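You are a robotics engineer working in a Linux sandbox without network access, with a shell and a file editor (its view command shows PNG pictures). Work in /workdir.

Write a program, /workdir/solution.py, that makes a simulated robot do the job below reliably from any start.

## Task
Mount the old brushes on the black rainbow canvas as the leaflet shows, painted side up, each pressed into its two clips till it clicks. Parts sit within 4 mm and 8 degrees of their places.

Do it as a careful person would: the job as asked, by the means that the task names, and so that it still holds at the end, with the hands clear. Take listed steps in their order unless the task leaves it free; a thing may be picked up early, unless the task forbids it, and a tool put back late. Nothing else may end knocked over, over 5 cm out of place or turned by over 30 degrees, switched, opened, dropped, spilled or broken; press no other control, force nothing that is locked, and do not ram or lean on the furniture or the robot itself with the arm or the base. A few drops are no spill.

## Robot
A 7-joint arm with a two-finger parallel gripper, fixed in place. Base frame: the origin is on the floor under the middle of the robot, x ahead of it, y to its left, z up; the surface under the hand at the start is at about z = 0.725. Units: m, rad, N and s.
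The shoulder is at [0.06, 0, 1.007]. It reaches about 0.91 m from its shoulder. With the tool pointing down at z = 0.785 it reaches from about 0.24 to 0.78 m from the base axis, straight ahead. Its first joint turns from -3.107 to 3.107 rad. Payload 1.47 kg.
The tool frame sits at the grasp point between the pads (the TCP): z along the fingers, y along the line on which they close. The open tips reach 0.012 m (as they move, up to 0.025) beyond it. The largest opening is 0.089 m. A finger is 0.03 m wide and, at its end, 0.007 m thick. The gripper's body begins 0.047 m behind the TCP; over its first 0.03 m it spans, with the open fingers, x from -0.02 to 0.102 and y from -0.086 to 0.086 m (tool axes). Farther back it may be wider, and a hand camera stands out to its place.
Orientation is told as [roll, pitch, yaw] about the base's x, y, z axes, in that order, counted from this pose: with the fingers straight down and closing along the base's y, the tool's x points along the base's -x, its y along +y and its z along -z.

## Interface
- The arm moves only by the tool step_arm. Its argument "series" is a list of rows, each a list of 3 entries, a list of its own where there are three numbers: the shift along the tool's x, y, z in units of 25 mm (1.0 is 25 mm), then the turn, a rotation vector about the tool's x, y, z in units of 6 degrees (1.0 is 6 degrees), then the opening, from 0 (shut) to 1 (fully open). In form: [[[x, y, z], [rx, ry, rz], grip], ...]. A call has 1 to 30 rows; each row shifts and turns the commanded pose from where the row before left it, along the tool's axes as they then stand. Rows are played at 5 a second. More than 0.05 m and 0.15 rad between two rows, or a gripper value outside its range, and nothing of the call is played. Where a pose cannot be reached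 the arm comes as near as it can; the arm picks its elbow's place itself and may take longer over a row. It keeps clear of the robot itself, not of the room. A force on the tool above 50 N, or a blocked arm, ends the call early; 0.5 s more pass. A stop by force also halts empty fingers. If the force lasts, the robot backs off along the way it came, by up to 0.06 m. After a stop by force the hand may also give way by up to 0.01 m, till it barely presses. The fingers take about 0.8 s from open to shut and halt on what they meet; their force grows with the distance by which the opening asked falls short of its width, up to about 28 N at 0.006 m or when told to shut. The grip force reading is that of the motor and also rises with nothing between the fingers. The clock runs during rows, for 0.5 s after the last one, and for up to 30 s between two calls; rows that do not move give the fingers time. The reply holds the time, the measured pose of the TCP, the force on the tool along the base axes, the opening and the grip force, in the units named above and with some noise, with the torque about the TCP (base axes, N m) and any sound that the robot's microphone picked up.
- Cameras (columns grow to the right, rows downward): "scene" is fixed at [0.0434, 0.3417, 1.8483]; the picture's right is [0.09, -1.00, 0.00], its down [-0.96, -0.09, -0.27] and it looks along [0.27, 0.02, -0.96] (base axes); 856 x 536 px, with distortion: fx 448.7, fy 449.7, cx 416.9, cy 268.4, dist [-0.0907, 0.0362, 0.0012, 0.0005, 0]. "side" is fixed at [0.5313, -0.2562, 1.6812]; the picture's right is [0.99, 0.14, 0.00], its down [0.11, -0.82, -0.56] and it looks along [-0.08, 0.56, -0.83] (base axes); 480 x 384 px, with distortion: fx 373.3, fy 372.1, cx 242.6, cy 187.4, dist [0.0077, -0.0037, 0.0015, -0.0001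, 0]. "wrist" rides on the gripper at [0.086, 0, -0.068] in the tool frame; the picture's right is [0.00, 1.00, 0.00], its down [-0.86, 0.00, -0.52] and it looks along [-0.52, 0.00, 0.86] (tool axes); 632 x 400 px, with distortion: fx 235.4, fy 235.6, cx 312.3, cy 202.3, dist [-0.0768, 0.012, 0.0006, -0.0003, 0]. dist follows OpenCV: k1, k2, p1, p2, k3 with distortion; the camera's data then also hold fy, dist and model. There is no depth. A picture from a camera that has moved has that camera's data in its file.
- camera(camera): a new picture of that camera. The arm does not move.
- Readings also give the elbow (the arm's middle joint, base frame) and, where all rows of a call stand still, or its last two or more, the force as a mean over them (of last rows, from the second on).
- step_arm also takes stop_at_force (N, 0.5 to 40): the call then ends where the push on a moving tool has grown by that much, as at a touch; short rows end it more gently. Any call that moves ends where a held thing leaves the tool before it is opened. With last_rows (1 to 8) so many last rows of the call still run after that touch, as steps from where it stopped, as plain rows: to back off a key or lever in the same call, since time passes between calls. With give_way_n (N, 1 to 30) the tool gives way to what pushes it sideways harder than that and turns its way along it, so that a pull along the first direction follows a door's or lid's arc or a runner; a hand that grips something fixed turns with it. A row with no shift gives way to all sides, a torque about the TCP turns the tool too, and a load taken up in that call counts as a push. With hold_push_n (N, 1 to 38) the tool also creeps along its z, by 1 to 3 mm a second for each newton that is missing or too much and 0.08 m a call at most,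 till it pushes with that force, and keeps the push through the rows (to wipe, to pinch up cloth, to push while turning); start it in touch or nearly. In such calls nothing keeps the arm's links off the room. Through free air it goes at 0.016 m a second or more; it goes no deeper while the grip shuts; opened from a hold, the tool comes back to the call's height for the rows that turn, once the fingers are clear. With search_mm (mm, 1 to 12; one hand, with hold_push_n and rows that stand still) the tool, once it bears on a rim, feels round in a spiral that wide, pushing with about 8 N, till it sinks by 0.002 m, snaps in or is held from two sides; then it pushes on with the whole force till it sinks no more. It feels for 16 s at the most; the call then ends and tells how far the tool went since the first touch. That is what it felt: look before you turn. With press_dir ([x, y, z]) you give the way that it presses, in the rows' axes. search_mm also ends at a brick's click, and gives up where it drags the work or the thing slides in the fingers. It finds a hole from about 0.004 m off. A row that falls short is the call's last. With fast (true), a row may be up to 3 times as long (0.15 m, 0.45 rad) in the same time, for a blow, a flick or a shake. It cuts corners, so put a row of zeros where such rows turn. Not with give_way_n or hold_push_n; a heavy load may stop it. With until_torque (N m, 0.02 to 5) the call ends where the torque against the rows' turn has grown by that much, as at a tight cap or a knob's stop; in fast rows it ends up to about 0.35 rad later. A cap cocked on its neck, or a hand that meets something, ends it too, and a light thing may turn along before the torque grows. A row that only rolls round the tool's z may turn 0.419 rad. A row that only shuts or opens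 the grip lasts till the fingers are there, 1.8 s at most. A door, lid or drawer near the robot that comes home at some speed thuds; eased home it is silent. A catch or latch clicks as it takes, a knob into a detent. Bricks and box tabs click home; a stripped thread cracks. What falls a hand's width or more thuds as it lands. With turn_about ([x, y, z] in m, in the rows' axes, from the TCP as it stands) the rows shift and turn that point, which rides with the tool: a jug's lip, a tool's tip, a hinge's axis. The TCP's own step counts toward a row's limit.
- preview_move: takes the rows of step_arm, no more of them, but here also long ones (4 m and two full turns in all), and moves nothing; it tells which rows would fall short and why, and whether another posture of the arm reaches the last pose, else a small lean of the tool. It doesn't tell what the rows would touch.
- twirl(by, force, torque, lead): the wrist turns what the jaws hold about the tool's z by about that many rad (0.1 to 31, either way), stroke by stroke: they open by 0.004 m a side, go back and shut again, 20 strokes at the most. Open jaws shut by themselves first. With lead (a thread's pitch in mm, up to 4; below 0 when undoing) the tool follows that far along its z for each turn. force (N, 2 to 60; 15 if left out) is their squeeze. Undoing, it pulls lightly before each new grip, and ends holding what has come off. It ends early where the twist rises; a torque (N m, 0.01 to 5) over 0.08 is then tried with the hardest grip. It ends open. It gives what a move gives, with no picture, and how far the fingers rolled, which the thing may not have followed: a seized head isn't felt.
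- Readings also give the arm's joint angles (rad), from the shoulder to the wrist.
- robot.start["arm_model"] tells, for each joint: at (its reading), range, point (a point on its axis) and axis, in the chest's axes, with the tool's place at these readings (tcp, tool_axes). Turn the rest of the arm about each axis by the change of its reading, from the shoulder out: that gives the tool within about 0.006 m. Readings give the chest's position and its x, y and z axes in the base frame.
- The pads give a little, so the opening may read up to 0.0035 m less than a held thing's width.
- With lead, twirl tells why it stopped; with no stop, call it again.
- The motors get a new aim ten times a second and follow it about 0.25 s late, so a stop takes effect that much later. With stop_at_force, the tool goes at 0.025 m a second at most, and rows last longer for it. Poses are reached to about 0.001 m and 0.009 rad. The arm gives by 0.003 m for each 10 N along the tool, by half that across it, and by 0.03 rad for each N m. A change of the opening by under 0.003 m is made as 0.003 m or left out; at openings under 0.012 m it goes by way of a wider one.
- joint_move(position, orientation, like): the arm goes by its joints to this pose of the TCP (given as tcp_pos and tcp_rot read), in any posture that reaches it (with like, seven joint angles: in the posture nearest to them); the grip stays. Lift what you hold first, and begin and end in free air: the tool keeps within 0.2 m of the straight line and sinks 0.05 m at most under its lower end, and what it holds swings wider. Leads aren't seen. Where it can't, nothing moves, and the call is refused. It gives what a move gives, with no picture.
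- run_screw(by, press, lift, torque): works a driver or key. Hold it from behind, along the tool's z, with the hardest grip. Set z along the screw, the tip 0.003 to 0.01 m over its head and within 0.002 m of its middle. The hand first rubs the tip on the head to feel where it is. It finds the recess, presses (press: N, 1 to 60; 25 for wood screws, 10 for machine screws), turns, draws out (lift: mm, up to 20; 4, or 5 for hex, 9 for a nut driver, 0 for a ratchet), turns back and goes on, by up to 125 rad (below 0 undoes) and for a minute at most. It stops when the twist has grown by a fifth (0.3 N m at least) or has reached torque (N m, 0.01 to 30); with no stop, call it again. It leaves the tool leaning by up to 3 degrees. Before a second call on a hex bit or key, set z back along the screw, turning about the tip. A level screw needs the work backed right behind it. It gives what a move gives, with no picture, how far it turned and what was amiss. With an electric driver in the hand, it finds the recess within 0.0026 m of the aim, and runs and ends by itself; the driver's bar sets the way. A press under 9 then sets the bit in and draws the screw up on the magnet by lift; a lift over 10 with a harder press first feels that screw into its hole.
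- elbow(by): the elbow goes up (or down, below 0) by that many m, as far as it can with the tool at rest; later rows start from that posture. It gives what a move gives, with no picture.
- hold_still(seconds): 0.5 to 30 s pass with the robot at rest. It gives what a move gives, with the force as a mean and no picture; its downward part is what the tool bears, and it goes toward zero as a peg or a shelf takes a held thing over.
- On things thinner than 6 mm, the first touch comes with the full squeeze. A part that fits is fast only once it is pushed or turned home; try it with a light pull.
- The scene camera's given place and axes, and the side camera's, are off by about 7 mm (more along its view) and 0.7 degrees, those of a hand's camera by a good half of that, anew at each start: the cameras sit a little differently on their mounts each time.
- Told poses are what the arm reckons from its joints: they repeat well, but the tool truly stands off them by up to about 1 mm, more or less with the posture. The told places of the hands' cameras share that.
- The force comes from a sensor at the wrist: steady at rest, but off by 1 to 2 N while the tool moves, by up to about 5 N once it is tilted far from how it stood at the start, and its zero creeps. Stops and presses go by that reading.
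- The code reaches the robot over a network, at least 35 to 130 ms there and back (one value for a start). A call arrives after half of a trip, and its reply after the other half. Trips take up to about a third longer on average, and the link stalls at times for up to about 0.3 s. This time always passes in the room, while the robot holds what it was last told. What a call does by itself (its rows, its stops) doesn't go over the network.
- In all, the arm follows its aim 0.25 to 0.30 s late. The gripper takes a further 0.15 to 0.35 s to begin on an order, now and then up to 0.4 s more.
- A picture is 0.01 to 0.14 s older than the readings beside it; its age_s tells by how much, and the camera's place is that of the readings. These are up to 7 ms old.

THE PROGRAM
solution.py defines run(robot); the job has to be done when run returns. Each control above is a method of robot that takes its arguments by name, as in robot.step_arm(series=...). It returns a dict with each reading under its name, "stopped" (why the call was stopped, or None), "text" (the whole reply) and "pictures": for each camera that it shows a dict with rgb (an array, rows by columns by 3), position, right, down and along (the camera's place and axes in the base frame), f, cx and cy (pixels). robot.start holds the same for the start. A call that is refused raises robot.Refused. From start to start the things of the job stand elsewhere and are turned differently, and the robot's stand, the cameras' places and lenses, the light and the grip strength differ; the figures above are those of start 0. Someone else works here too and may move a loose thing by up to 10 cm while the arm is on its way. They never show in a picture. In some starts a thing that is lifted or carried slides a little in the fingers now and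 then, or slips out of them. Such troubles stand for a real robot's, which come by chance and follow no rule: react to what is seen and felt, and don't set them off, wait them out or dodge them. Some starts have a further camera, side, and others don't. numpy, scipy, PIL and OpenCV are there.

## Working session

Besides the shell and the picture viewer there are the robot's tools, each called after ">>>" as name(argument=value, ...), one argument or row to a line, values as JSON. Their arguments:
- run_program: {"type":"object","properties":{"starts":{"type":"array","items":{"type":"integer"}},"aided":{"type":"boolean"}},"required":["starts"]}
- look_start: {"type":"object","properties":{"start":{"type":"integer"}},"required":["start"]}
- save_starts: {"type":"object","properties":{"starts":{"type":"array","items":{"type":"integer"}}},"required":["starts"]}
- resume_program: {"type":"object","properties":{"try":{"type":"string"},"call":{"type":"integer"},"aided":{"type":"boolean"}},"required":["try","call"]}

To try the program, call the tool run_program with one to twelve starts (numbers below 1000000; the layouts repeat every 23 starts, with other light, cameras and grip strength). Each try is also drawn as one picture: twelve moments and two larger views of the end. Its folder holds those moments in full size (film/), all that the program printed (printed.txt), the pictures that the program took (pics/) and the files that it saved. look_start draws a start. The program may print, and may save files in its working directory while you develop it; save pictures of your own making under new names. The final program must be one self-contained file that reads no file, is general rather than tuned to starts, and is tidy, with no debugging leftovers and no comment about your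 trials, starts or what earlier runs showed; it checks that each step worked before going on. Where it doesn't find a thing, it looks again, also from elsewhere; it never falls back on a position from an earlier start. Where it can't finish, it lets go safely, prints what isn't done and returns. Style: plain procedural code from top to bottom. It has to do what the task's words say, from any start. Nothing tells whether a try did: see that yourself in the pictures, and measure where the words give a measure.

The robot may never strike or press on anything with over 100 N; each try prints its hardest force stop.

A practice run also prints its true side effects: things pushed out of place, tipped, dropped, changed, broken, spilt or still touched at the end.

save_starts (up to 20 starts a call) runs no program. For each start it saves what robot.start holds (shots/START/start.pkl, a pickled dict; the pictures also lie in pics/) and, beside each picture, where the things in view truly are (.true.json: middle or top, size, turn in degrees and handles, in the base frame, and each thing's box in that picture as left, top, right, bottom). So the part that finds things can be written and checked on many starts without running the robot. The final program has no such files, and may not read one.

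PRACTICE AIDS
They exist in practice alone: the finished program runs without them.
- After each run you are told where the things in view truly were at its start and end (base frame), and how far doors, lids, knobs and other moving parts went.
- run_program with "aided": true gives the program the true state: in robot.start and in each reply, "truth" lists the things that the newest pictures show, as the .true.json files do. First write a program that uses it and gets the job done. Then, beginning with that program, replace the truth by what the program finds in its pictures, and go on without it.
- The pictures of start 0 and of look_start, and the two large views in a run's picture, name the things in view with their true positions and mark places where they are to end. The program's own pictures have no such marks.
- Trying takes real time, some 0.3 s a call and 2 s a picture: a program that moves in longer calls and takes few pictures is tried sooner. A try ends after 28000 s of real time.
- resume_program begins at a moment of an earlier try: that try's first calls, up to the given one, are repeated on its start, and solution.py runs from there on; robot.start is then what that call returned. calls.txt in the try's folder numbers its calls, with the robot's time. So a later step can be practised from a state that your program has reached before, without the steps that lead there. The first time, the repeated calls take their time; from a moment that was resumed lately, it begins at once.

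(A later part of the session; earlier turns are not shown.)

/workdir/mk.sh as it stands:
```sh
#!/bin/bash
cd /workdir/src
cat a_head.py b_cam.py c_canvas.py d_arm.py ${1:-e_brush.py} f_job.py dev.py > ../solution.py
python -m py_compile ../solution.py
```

```bash
cd /workdir && ./mk.sh && wc -l src/*.py solution.py && cat src/a_head.py src/f_job.py
```

```text
    61 src/a_head.py
    56 src/b_cam.py
   169 src/c_canvas.py
   213 src/d_arm.py
    54 src/dev.py
   318 src/e_brush.py
    15 src/e_stub.py
   568 src/f_job.py
  1439 solution.py
  2893 total
"""Mounts the fourteen painted brushes in their clips on the rainbow canvas, lane by lane."""
from types import SimpleNamespace

import cv2
import numpy as np
from scipy.optimize import least_squares
from scipy.spatial.transform import Rotation

# Sizes of the kit, in m. Canvas axes: u to the right along the paint, v from the paint to the pegs.
TABLE_Z = 0.725
CANVAS_Z = REST_Z = TABLE_Z + 0.018
HALF_U, HALF_V = 0.202, 0.126
LANE_U = (np.arange(14) - 6.5) * 0.027
PEG_V = np.array([103, 99.25, 94.5, 78.75, 90.25, 95, 98.75, 96, 83.5, 83.75, 113.75, 91, 105.5, 86]) / 1000
CLIP_V = np.array([26.75, 27.5, 25.5, 21.5, 23, 20.25, 29.5, 28, 23.5, 27.5, 28.5, 25.25, 25.25, 24.75]) / 1000
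CLIP_GAP = 0.058
PEG_HEIGHT = 0.020
SEAT_HEIGHT = 0.014
TIP_TO_PEG = 0.0059
RADIUS = 0.006
PAINT_SKEW = 0.13

# The leaflet's order: two lanes for each colour; a head width of 0 stands for a pointed brush.
COLOURS = ["green", "yellow", "orange", "red", "pink", "purple", "blue"]
LENGTH = np.array([195, 194, 188, 180, 190, 194, 188, 191, 179, 179, 207, 184, 203, 180]) / 1000
HEAD_WIDTH = np.array([20, 0, 22, 0, 0, 19, 20, 0, 18, 0, 0, 23, 0, 19]) / 1000
PAINT_RGB = np.array([[150, 205, 70], [235, 225, 70], [230, 140, 55], [215, 55, 55],
                      [230, 120, 180], [170, 75, 190], [55, 125, 210]], float)

UP = np.array([0.0, 0.0, 1.0])
S = SimpleNamespace()


class GiveUp(Exception):
    """The job can't go on safely."""


def unit(a):
    return np.asarray(a, float) / np.linalg.norm(a)


def wrap(angle):
    return (angle + np.pi) % (2 * np.pi) - np.pi


def turn(vector):
    return cv2.Rodrigues(np.asarray(vector, float))[0]


def turn_vector(matrix):
    return Rotation.from_matrix(matrix).as_rotvec()


def level(angle):
    return np.array([np.cos(angle), np.sin(angle), 0.0])


def bearing(a):
    return np.arctan2(a[1], a[0])


# ---------------------------------------------------------------- getting to know the table

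# Camera places for looking over the table: u, v, height, heading and lean in degrees, and the fingers' opening.
OVERVIEW = (0.0, 0.03, 0.37, 0, 13)
SURVEY = [(-0.10, -0.02, 0.23, 75, 0, 0.016), (-0.35, -0.09, 0.31, 0, 20, FULL_OPENING), (-0.37, 0.11, 0.32, 0, 28, FULL_OPENING),
          (0.37, 0.11, 0.32, 0, 28, FULL_OPENING), (0.35, -0.09, 0.31, 0, 20, FULL_OPENING), (0.10, -0.02, 0.23, -75, 0, 0.016)]


def begin(robot):
    """Draws the arm in and brings it into its plain posture, elbow up and wrist unwound."""
    start = robot.start
    S.robot, S.mount, S.held, S.opening, S.clicked = robot, np.zeros(6), None, 0.016, False
    S.mounted, S.loose, S.lane, S.setbacks, S.widths = [], [], None, 0, [2 * RADIUS]
    S.model = {key: np.array(start["arm_model"][key], float) for key in ("at", "point", "axis", "tcp", "tool_axes")}
    S.model["axis"] /= np.linalg.norm(S.model["axis"], axis=1, keepdims=True)
    S.chest = np.array(start["chest position"], float)
    S.shoulder = S.chest + S.model["point"][1]
    S.first_view = make_view(start["pictures"]["wrist"])
    note(start)
    S.aim = (S.place, S.axes)
    inward = S.shoulder * [1, 1, 0] + 0.38 * level(outward(S.place)) + 1.08 * UP
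    play([(S.place + t * (inward - S.place), S.axes) for t in np.linspace(0, 1, 11)[1:]])
    heading, unwind = heading_and_lean(S.axes)[0], S.joints[6]
    play([(inward, tool_axes(heading + t * unwind)) for t in np.linspace(0, 1, 23)[1:]])
    straighten_arm()


def survey(overview, nudge=0.0):
    """Pictures of the whole table; a nudge shifts the camera's places, for a second look from elsewhere."""
    views = [overview]
    for u, v, height, heading, lean, opening in SURVEY:
        S.opening = opening
        views.append(look_from(u + nudge * np.sign(u), v - abs(nudge) / 2, height, heading, lean))
    return views


def list_loose(views):
    """Notes where the leaflet and the loose brushes are, and the colours of canvas and table in this light."""
    leaflet, contrast = spot_leaflet(views)
    if contrast > 0.3:
        S.leaflet = leaflet
    u, v = np.meshgrid(np.linspace(-0.2, 0.2, 41), np.linspace(0, 0.006, 4))
    S.cast = np.median(chroma(sample(views[0], on_canvas(u * 0.95, v + 0.116))[0]), (0, 1)) - np.float32([0, -0.035])
    S.table_tint = np.median(chroma(sample(views[0], on_canvas(u, v + 0.142, -0.018))[0]), (0, 1)) - S.cast
    S.loose = spot_brushes(views, range(7))
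    for colour in range(7):
        if sum(lane // 2 == colour for lane in S.mounted) + sum(brush.colour == colour for brush in S.loose) < 2:
            S.loose = spot_brushes(views, [colour], S.loose)
    DBG('leaflet', in_canvas(np.append(leaflet[:2], 0)), contrast, 'cast', S.cast, S.table_tint)
    DBG('loose', ' '.join('%d:%.2f/%.2f' % (b.colour, b.match, b.flatness) for b in sorted(S.loose, key=lambda b: b.colour)))


def find_canvas():
    """Finds the canvas, learns how the hand camera sits, and looks over the table."""
    views = [make_view(picture, False) for name, picture in S.robot.start["pictures"].items() if name != "wrist"]
    first = outward(S.place)
    for swing in (0, -0.6, 0.6):
        heading = np.clip(first + swing, -0.9, 1.4)
        move(S.shoulder * [1, 1, 0] + 0.36 * level(heading) + 1.09 * UP, tool_axes(heading, 0.3 * level(heading)))
        guesses = sorted((spot_canvas(view) for view in views + [look()]), key=lambda guess: -guess[1])
        for guess, match in guesses[:2]:
            ahead = in_canvas(S.shoulder, guess)
            if match < 0.6 or not (-0.7 < ahead[1] < -0.2 and abs(ahead[0]) < 0.4):
                continue
            S.room, S.leaflet = guess, np.append(on_canvas(0, 0.15, canvas=guess)[:2], guess[2])
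            overview = look_from(*OVERVIEW)
            S.canvas, match = spot_canvas(overview)
            S.canvas, share = fit_canvas([overview], S.canvas, [0.024, 0.016, 0.01])
            if match > 0.7 and np.linalg.norm(S.canvas[:2] - guess[:2]) < 0.15:
                S.room, S.leaflet = S.canvas, np.append(on_canvas(0, 0.15)[:2], S.canvas[2])
                views = survey(overview)
                S.canvas, share = fit_canvas(views, S.canvas, [0.022, 0.016, 0.01, 0.006, 0.003, 0.003], True)
                DBG('canvas', S.canvas, share, S.mount * 1000)
                if share > 0.6:
                    S.room = S.canvas
                    list_loose(views)
                    return
                S.mount = np.zeros(6)
        views = [make_view(S.robot.camera(camera="scene")["pictures"]["scene"], False)]
    raise GiveUp("The canvas was not found.")


def follow_canvas(views):
    """Follows the canvas in new pictures. Tells whether it is still about where it was."""
    free = [lane for lane in range(14) if lane not in S.mounted and lane != S.lane]
    canvas, share = fit_canvas(views, S.canvas, (0.005, 0.003), free_lanes=free)
    DBG('track', (canvas - S.canvas) * 1000, pegs_seen(views, canvas), share)
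    if share < 0.5 or pegs_seen(views, canvas) < 0.65:
        return False
    S.canvas = canvas
    return True


def overview_canvas():
    """Takes a picture from high up and finds the canvas in it anew, if need be from elsewhere. Gives the picture."""
    S.opening, last = 0.016 if S.held is None else 0.0, S.canvas
    for aside in (0.0, -0.1, 0.1):
        view = look_from(OVERVIEW[0] + aside, *OVERVIEW[1:])
        if follow_canvas([view]):
            return view
        S.canvas = fit_canvas([view], spot_canvas(view)[0], [0.024, 0.016, 0.01, 0.007])[0]
        if follow_canvas([view]) and np.all(np.abs(in_canvas(on_canvas(0, 0), S.room)) < 0.2):
            return view
        S.canvas = last
    raise GiveUp("The canvas is no longer to be found on the table.")


# ---------------------------------------------------------------- taking a brush

GRIP_DEPTH = 0.0045
WIDE, NARROW = 0.021, 0.017


def middle_offset(lane):
    """Distance from a seated brush's handle tip to the point midway between its clips."""
    return PEG_V[lane] - TIP_TO_PEG - CLIP_V[lane] + CLIP_GAP / 2


def grip_pose(brush, offset, pitch=0.0, roll=0.0):
    """Tool pose for a grip that far from the handle's tip, with the camera over the handle."""
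    point = brush.tip - brush.axis * offset
    heading = bearing(brush.axis)
    axes = tool_axes(heading, np.arcsin(brush.axis[2]) * level(heading)) @ turn([roll, 0, 0]) @ turn([0, pitch, 0])
    wound = winding(point, axes)
    axes = axes @ turn([0, 0, wound - np.clip(wound, -2.96, 2.96)])
    place = point - (FINGER_END - GRIP_DEPTH + 0.012 * abs(np.sin(pitch))) * axes[:, 2]
    return place - max(TABLE_Z - lowest_finger(place, axes, 2 * RADIUS), 0) / -axes[2, 2] * axes[:, 2], axes


def lowest_finger(place, axes, opening):
    return place[2] + FINGER_END * axes[2, 2] - 0.015 * abs(axes[2, 0]) - (opening / 2 + 0.007) * abs(axes[2, 1])


def bite(lane, offset, pitch, roll):
    """How far the upper finger of a leaning hand reaches down the side of a brush that lies on the table."""
    from_corner = np.linspace(0.002, 0.03, 15)
    wide, thick = half_width(lane, offset + np.copysign(1, pitch) * (0.015 - from_corner))
    edge = from_corner * abs(np.sin(pitch)) + (0.008 + 2 * wide) * abs(np.sin(roll))
    return (RADIUS + 0.414 * thick - edge)[wide > wide.max() - 0.0003].max()


def grip_sites(lane, clutter, tried):
    """Places for the fingers along a brush, with their costs. All of them miss the clips when the brush is laid."""
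    middle, sites = middle_offset(lane), []
    offsets = [(middle, 0), (middle - 0.008, 2), (middle + 0.008, 2), (middle + 0.051, 26 if HEAD_WIDTH[lane] else 14)]
    offsets += [(offset, 12 + 200 * (middle - 0.051 - offset)) for offset in np.arange(middle - 0.051, 0.014, -0.012)]
    for offset, cost in offsets:
        for aside, opening, extra in ((0, WIDE, 6 * len(tried)), (0, NARROW, 3), (-0.0025, NARROW, 9), (0.0025, NARROW, 9)):
            blocked = 0
            if clutter is not None:
                across = np.abs(np.arange(-24, 25) * 0.001 - aside) - opening / 2
                rows = clutter[int(offset * 1000) + 4:int(offset * 1000) + 37]
                under = rows[:, (across > -0.0005) & (across < 0.008) & (np.abs(np.arange(-24, 25)) > 8)]
                blocked = np.sqrt(under.mean())
            again = sum(25 * np.exp(-abs(offset - old.offset) / 0.03) + 12 * (offset == old.offset and aside == old.aside) for old in tried)
            sites.append(SimpleNamespace(offset=offset, aside=aside, opening=opening, blocked=blocked, cost=cost + extra + again))
    clearest = min(site.blocked for site in sites)
    for site in sites:
        site.cost += 120 * max(site.blocked - clearest - 0.12, 0)
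    return sorted(sites, key=lambda site: site.cost)


def lean_for(brush, lane, offset):
    """The least lean with which the arm can grip a brush at an offset and lay it in its lane: cost, pitch and roll."""
    leans = [(20 * abs(pitch) + 35 * abs(roll), pitch, roll)
             for pitch in np.radians([0, 6, -6, 12, -12, 18, -18, 24]) for roll in np.radians(np.arange(-26, 27, 2))]
    if (brush.tip - brush.axis * offset)[2] < TABLE_Z + RADIUS + 0.003:
        leans = [(cost + 1.5e6 * max(0.0055 - bite(lane, offset, *lean), 0) ** 2, *lean) for cost, *lean in leans if bite(lane, offset, *lean) > 0]
    best = (np.inf, 0.0, 0.0)
    for cost, pitch, roll in sorted(leans):
        if cost >= best[0]:
            break
        place, axes = grip_pose(brush, offset, pitch, roll)
        gap = pose_gap(place, axes)
        gap = min(gap, pose_gap(place - 0.05 * axes[:, 2], axes)) if gap > 0 else gap
        cost += 1200 * max(0.02 - gap, 0)
        if gap > 0 and cost < best[0] and pose_gap(*grip_pose(lane_brush(lane), offset, pitch)) > 0:
            best = (cost, pitch, roll)
    return best


def plan_grip(brush, lane, clutter=None, tried=()):
    """The most upright grip that the arm can take with room to spare, or None."""
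    best, leans = None, {}
    for site in grip_sites(lane, clutter, tried):
        if best and site.cost >= best.cost:
            break
        if site.offset not in leans:
            leans[site.offset] = lean_for(brush, lane, site.offset)
        cost, site.pitch, site.roll = leans[site.offset]
        site.cost += cost + 100 * abs(site.roll) * (site.opening == WIDE) * (brush.tip[2] < REST_Z - 0.006)
        if site.cost < (best.cost if best else np.inf):
            best = site
    return best


def side_view_pose(pose):
    """A tool pose with room for the hand from which the camera sees a whole brush from one side, or None."""
    options, across = [], level(pose[3] + np.pi / 2)
    for spin in (0, 0.6, -0.6, 1.57, -1.57, 2.5, -2.5, 3.14):
        ahead = level(pose[3] + spin)
        for height, lean, forth in ((0.17, 0, 0.08), (0.17, 0.3, 0.06), (0.22, 0, 0.08), (0.22, 0.3, 0.04), (0.2, 0.6, 0),
                                    (0.2, 0.7, -0.07), (0.2, 0.9, -0.14)):
            axes = tool_axes(pose[3] + spin, lean * ahead)
            for aside in (0.1, -0.1, 0.07, -0.07, 0.15, -0.15):
                place = pose[:3] + forth * np.cos(spin) * level(pose[3]) + aside * across + height * UP - axes @ CAMERA_AT
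                far, hidden = np.linalg.norm((place - S.shoulder)[:2]), 1 - sight_of(view_from(place, axes), pose)
                cost = 0.4 * abs(spin) + lean + 8 * height + 12 * abs(abs(aside) - 0.1) + 2 * abs(far - 0.45) + 8 * hidden
                options.append((cost + (abs(winding(place, axes)) > 2.8), len(options), place, axes))
    return next(((place, axes) for _, _, place, axes in sorted(options) if pose_gap(place, axes) > 0.025), None)


def look_down(brush, grip):
    """A picture of a brush from above its grip pose, with the camera as near over its tip as there is room."""
    place, axes = grip_pose(brush, grip.offset, grip.pitch, grip.roll)
    ahead = (brush.tip - place) @ axes[:, 0] - CAMERA_AT[0] + 0.004
    S.opening = 0.045
    for forth in (ahead, ahead - 0.015, ahead * 0.5, 0):
        spot = place + axes @ [forth, 0, -0.05]
        spot[2] = max(spot[2], place[2] + 0.045)
        if pose_gap(spot, axes) > 0.012 and abs(winding(spot, axes) - winding(place, axes)) < 1:
            break
    travel(spot, axes)
    return look()


def suits(lane, flat):
    """Turns how flat a head looks into how well it suits a lane."""
    return flat if HEAD_WIDTH[lane] else -flat


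def examine(found, lane, least_match):
    """Looks at a found brush from its side and from above.

    Gives its place and the clutter beside it, or None if it isn't there, or isn't the brush for this lane."""
    spot, last_of_colour = side_view_pose(found.fits[lane][0]), lane ^ 1 in S.mounted
    if spot is None:
        return None
    S.opening = 0.0
    travel(*spot)
    TAG('side', lane)
    side = look()
    fits = see_again(side, lane, found.fits[lane][0])
    pose, match = max(fits.values(), key=lambda fit: fit[1])
    DBG('side', match, flatness(fits), found.flatness, PERR(fits[lane][0], lane))
    if match < least_match - 0.1 or paint_colour([side], pose) != lane // 2:
        return None
    found.fits, found.flatness = fits, flatness(fits)
    grip = plan_grip(as_brush(fits[lane][0], lane), lane)
    if grip is None or (suits(lane, found.flatness) < -0.07 and not last_of_colour):
        return None
    TAG('hover', lane)
    views = [side, look_down(as_brush(fits[lane][0], lane), grip)]
    fits = {kind: see_in_depth(views, kind, fit[0]) for kind, fit in fits.items()}
    found.flatness, (pose, match) = flatness(fits), fits[lane]
    DBG('hover', match, found.flatness, PERR(pose, lane), right_way_round(views, lane, pose))
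    if right_way_round(views, lane, pose) < -0.1:
        pose, match = see_in_depth(views, lane, pose * [1, 1, 1, 1, -1] + [0, 0, 0, np.pi, 0])
    if match < least_match or is_mounted(pose) or (suits(lane, found.flatness) < 0.012 and not last_of_colour):
        return None
    return as_brush(pose, lane), clutter_beside(views[1], as_brush(pose, lane), lane)


def seek(lane, least_match):
    """Examines the loose brushes of a lane's colour, the likeliest first. Gives the first that suits, or None."""
    same = [brush for brush in S.loose if brush.colour == lane // 2]
    for found in sorted(same, key=lambda brush: -suits(lane, brush.flatness) - min(brush.match, 0.5))[:3]:
        sight = examine(found, lane, least_match)
        if sight:
            S.loose = [brush for brush in S.loose if brush is not found]
            return sight
    return None


def close_on(brush, grip):
    """Feels its way down round a brush and shuts the fingers. Tells whether they hold something of its size."""
    place, axes = grip_pose(brush, grip.offset, grip.pitch, grip.roll)
    place = place + grip.aside * level(bearing(brush.axis) - np.pi / 2)
    S.opening = grip.opening
    if not travel(place - 0.03 * axes[:, 2], axes):
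        return False
    free_force = S.force
    feel_down(place, axes)
    short = (place - S.place) @ axes[:, 2]
    DBG('down', 'short', short * 1000, 'low', (lowest_finger(S.place, S.axes, S.opening) - TABLE_Z) * 1000, 'err', (S.place - place) @ axes * 1000, S.force, S.joints)
    if short > 0.003:
        return False
    if lowest_finger(place, axes, grip.opening) < TABLE_Z + 0.0005:
        play([(place + 0.0025 * axes[:, 2], axes)], in_touch=True)
    set_opening(0.0)
    DBG('shut', S.width, S.force, (S.place - place) @ axes * 1000)
    over_canvas = np.all(np.abs(in_canvas(place)[:2]) < [HALF_U + 0.02, HALF_V + 0.02]) and place[2] > CANVAS_Z + FINGER_END - 0.003
    return 0.006 < S.width < 0.024 and not (over_canvas and held_fast(free_force))


def take(brush, clutter, lane, tried):
    """Grips a brush where the fingers have room, and lifts it. Gives the grip, or None."""
    for _ in range(4):
        grip = plan_grip(brush, lane, clutter, tried)
        DBG('grip', grip)
        if grip is None:
            return None
        tried.append(grip)
        if close_on(brush, grip):
            S.held = (np.array([brush.tip, brush.tip - brush.axis * LENGTH[lane]]) - S.place) @ S.axes * [1, 0, 1]
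            TAG('shut', lane)
            grip.view = look()
            S.widths += [S.width] * (abs(S.width - 2 * RADIUS) < 0.0006)
            rise(max(CARRY_Z - brush.tip[2] + brush.axis[2] * grip.offset, 0.04))
            return grip if still_held() else None
        shut = S.opening == 0
        set_opening(grip.opening)
        rise(0.04)
        if shut:
            return None
    return None


def still_held():
    if S.width < 0.005:
        S.held = None
    return S.held is not None


# ---------------------------------------------------------------- mounting a brush

def hold_pose(brush, roll):
    """Tool pose that puts the held brush where the given one lies."""
    along = unit(S.held[0] - S.held[1])
    axes = tool_axes(bearing(brush.axis)) @ turn([roll, 0, 0]) @ turn([0, np.arctan2(along[2], along[0]), 0])
    return brush.tip - axes @ S.held[0], axes


def let_go():
    set_opening(max(S.width, 2 * RADIUS) + 0.0045)
    S.held = None
    rise(0.035)


def put_back(grip):
    """Lays a brush that has slid in the fingers back where it was taken."""
    place, axes = grip.view.tool
    travel(place - 0.06 * axes[:, 2], axes, CARRY_Z + 0.04)
    for _ in range(3):
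        if not feel_down(place, axes, 0.002):
            break
    let_go()


def lower(place, axes):
    """Lowers the held brush onto the lips of its clips. Gives how far above them something stopped it."""
    near = place - 0.0025 * axes[:, 2]
    for _ in range(2):
        if not feel_down(near, axes, 0.004):
            play([(place, axes)] * 2, in_touch=True)
            break
    DBG('laid', _, (S.place - place) @ axes * 1000, S.force, S.width, S.joints)
    return (place - S.place) @ axes[:, 2]


def lay(lane, grip):
    """Carries the held brush to its lane, lays it on the lips of its clips and lets go. Tells whether it got there."""
    roll = np.clip(grip.roll / 2, -0.14, 0.14)
    for _ in range(4):
        place, axes = hold_pose(lane_brush(lane), roll)
        ahead = canvas_axes()[1]
        spot = place + 0.05 * UP + (0.105 - (place + axes @ CAMERA_AT - on_canvas(0, 0)) @ ahead) * ahead
        arrived = travel(spot, axes @ turn([0, max(0.0, 0.14 - grip.pitch), 0]), CARRY_Z + FINGER_END - GRIP_DEPTH)
        if not still_held():
            return False
        TAG('carry', lane)
        view = look()
        if arrived and follow_canvas([view]):
            break
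        overview_canvas()
    else:
        raise GiveUp("The lane can't be reached with the brush.")
    held = slide_in_hand(grip.view, view)
    if held is not None:
        S.held, S.clicked = held, False
        place, axes = hold_pose(lane_brush(lane), roll)
        move(place - 0.02 * axes[:, 2], axes, 0.02)
        if not still_held():
            return False
        if lower(place, axes) < 0.009:
            let_go()
            return True
    put_back(grip)
    return False


def inspect(lane):
    """Looks at a lane from both sides. Gives the brush's roll and how far it is short of its peg.

    Gives None if no brush lies there with its speckled handle toward the peg."""
    for _ in range(2):
        axes, views = tool_axes(S.canvas[2] + np.pi / 2, 0.2 * canvas_axes()[1]), []
        S.opening = 0.0
        for side in (-1, 1):
            travel(on_canvas(LANE_U[lane] + side * 0.125, PEG_V[lane], 0.135) - axes @ CAMERA_AT, axes, CANVAS_Z + 0.095)
            TAG('lane', lane)
            views.append(look())
        if follow_canvas(views):
            roll, short, match = read_lane(views, lane)
            speckle = np.mean([(end_looks(view, lane, lane_pose(lane), 1) or [0.02])[0] for view in views])
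            DBG('inspect', np.degrees(roll), short * 1000, match, speckle)
            return (roll, short) if match > 0.85 and (speckle > 0.011 or abs(roll) > 1.7) else None
        overview_canvas()
    return None


def lane_grip(lane, lean, lift=0.0, along=0.0):
    return grip_pose(lane_brush(lane, SEAT_HEIGHT + 0.001 + lift), middle_offset(lane) - along, 0.0, lean)


def close_in_lane(lane, lean, along=0.0):
    """Shuts the fingers on the brush that lies in a lane. Gives the force reading from free air, or None if they hold nothing."""
    place, axes = lane_grip(lane, lean, along=along)
    S.opening = 0.0185
    if travel(place - 0.03 * axes[:, 2], axes):
        free_force = S.force
        feel_down(place, axes)
        if (place - S.place) @ axes[:, 2] < 0.003:
            set_opening(0.0)
        DBG('lane grip', lean, along, S.width, (S.place - place) @ axes * 1000)
        if 0.009 < S.width < 0.0145:
            return free_force
    return None


def on_edge(lane):
    """Tells from its width between upright fingers whether the eight-sided handle lies on an edge instead of a face."""
    wider = close_in_lane(lane, 0.0) is not None and S.width > np.median(S.widths) + 0.00055
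    let_go()
    return wider


def regrip(lane, first_lean, last_lean, shift=0.0):
    """Takes the brush off its clips' lips, rolls it by leaning the hand, shifts it toward the peg and lays it back."""
    start = -np.clip(shift, -0.007, 0.007)
    free_force = close_in_lane(lane, first_lean, start)
    if free_force is not None and not S.clicked:
        S.clicked = held_fast(free_force)
    if free_force is not None and not S.clicked:
        DBG('regrip', first_lean, last_lean, shift)
        play([lane_grip(lane, lean, 0.005, start + shift * share) for share, lean in np.linspace([0, first_lean], [1, last_lean], 7)])
        lower(*lane_grip(lane, last_lean, 0.0, start + shift))
    let_go()
    return free_force is not None


def set_right(lane, steps, shift):
    """Rolls the brush to the right by so many of its handle's eight faces, and shifts it toward the peg."""
    leans = [(0.0, 0.58)] * steps + [(0.0, 0.0)] if steps >= 0 else [(0.56, 0.0)] * -steps
    return all(S.clicked or regrip(lane, *pair, shift if k == 0 else 0.0) for k, pair in enumerate(leans))


def press(lane):
    """Presses the brush down between its clips with the shut fingertips, until it clicks or clearly won't."""
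    axes = tool_axes(S.canvas[2] + np.pi / 2)
    top = on_canvas(LANE_U[lane], CLIP_V[lane] - CLIP_GAP / 2, SEAT_HEIGHT + 0.001 + RADIUS + FINGER_END)
    S.opening = 0.0
    if not travel(top + 0.02 * UP, axes):
        return
    free_force, aim = S.force, top + 0.002 * UP
    play(poses_between(S.aim, (aim, axes), 0.006) + [(aim, axes)] * 2)
    rest, push = S.force, np.zeros(3)
    while not S.clicked and rest[2] < free_force[2] + 2.5 and push[2] < 41 and aim[2] > top[2] - 0.034 and S.place[2] > top[2] - 0.005:
        down = 0.005 if push[2] < 2 else 0.0025
        aim = aim - down * UP - 0.46 * min(down, max(top[2] - aim[2] + down, 0)) * level(outward(top)) + 0.0001 * push * [1, 1, 0]
        if not play([(aim, axes)], in_touch=True):
            break
        push, before = S.force - rest, push[2]
        if push[2] < 0.4 * before - 2:
            break
        DBG('  press', (aim - top) * 1000, (S.place - top) * 1000, push, S.clicked)
    play(poses_between(S.aim, (top + 0.002 * UP, axes), 0.008) + [(top + 0.03 * UP, axes)])
    DBG('pressed', S.clicked, push[2], rest - free_force)


def seat(lane):
    """Sets the brush that lies in a lane right and presses it home. Tells whether it clicked."""
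    corrections, presses, pressed = 0, 0, False
    while not S.clicked and presses < 3 and corrections < 6:
        state = inspect(lane)
        if state is None:
            return False
        roll, short = state
        rolled = abs(roll) > np.radians((20, 20, 27, 55, 55, 55)[corrections] - 8 * pressed)
        if rolled or ((pressed or abs(roll) > np.radians(6)) and on_edge(lane)):
            steps = int(-np.copysign(max(round(abs(roll) / (np.pi / 4)), 1), roll))
        elif pressed or abs(short) > 0.0017 + 0.0007 * corrections:
            steps = 0
        else:
            press(lane)
            presses, pressed = presses + 1, True
            continue
        corrections, pressed = corrections + 1, False
        if not set_right(lane, steps, short if abs(short) > 0.0007 else 0.0):
            return False
    return S.clicked


def mount(lane):
    """Fetches a lane's brush and mounts it. Looks over the table again whenever the brush isn't where it was seen."""
    S.lane, tried = lane, []
    for attempt in range(5):
        if abs(S.joints[2]) > 0.9:
            go_home()
        S.clicked = False
        sight = seek(lane, 0.47 - 0.04 * attempt)
        grip = sight and take(*sight, lane, tried)
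        if grip:
            tried = []
            if lay(lane, grip) and seat(lane):
                return True
        elif S.clicked and inspect(lane):
            return True
        S.setbacks += 1
        if S.setbacks > 16:
            raise GiveUp("Too much has gone wrong to go on safely.")
        TAG('survey', lane)
        list_loose(survey(overview_canvas(), 0.03 * (attempt % 3 - 1) * (attempt > 0)))
    return False


def seen_mounted(view, lane):
    """Tells whether a picture shows a handle, brighter than the canvas, along the line through a lane's clips."""
    u, v = np.meshgrid(LANE_U[lane] + np.array([-0.003, 0, 0.003]), np.linspace(CLIP_V[lane] - CLIP_GAP, PEG_V[lane] - 0.045, 30))
    handle, margin = (sample(view, points)[0].max(-1) for points in (on_canvas(u, v, SEAT_HEIGHT), on_canvas(u, 0 * v + 0.121)))
    DBG('final', lane, np.median(handle.min(1)) / np.median(margin))
    return np.median(handle.min(1)) > 1.4 * np.median(margin)


def put_down():
    """Sets what the fingers hold down gently on whatever is below, and lets go."""
    if S.held is not None:
        feel_down(np.append(S.aim[0][:2], TABLE_Z + FINGER_END + 0.002), S.aim[1])
        let_go()


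def mount_all():
    """Goes through the lanes in the leaflet's order, checks them in a picture and returns to those that are left."""
    for _ in range(2):
        for lane in LANES():
            if lane not in S.mounted and mount(lane):
                S.mounted.append(lane)
            DBG('LANE', lane, lane in S.mounted)
        TAG('end', -1)
        view = overview_canvas()
        S.mounted = [lane for lane in S.mounted if seen_mounted(view, lane)]
        if len(S.mounted) == len(LANES()):
            break


def run(robot):
    try:
        begin(robot)
        find_canvas()
        mount_all()
        go_home()
    except (GiveUp, robot.Refused) as trouble:
        print("Stopped:", trouble)
        S.aim = (S.place, S.axes)
        put_down()
    for lane in range(14):
        if lane not in S.mounted:
            print("Not done: the", "flat" if HEAD_WIDTH[lane] else "pointed", COLOURS[lane // 2], "brush is not in its clips.")
```

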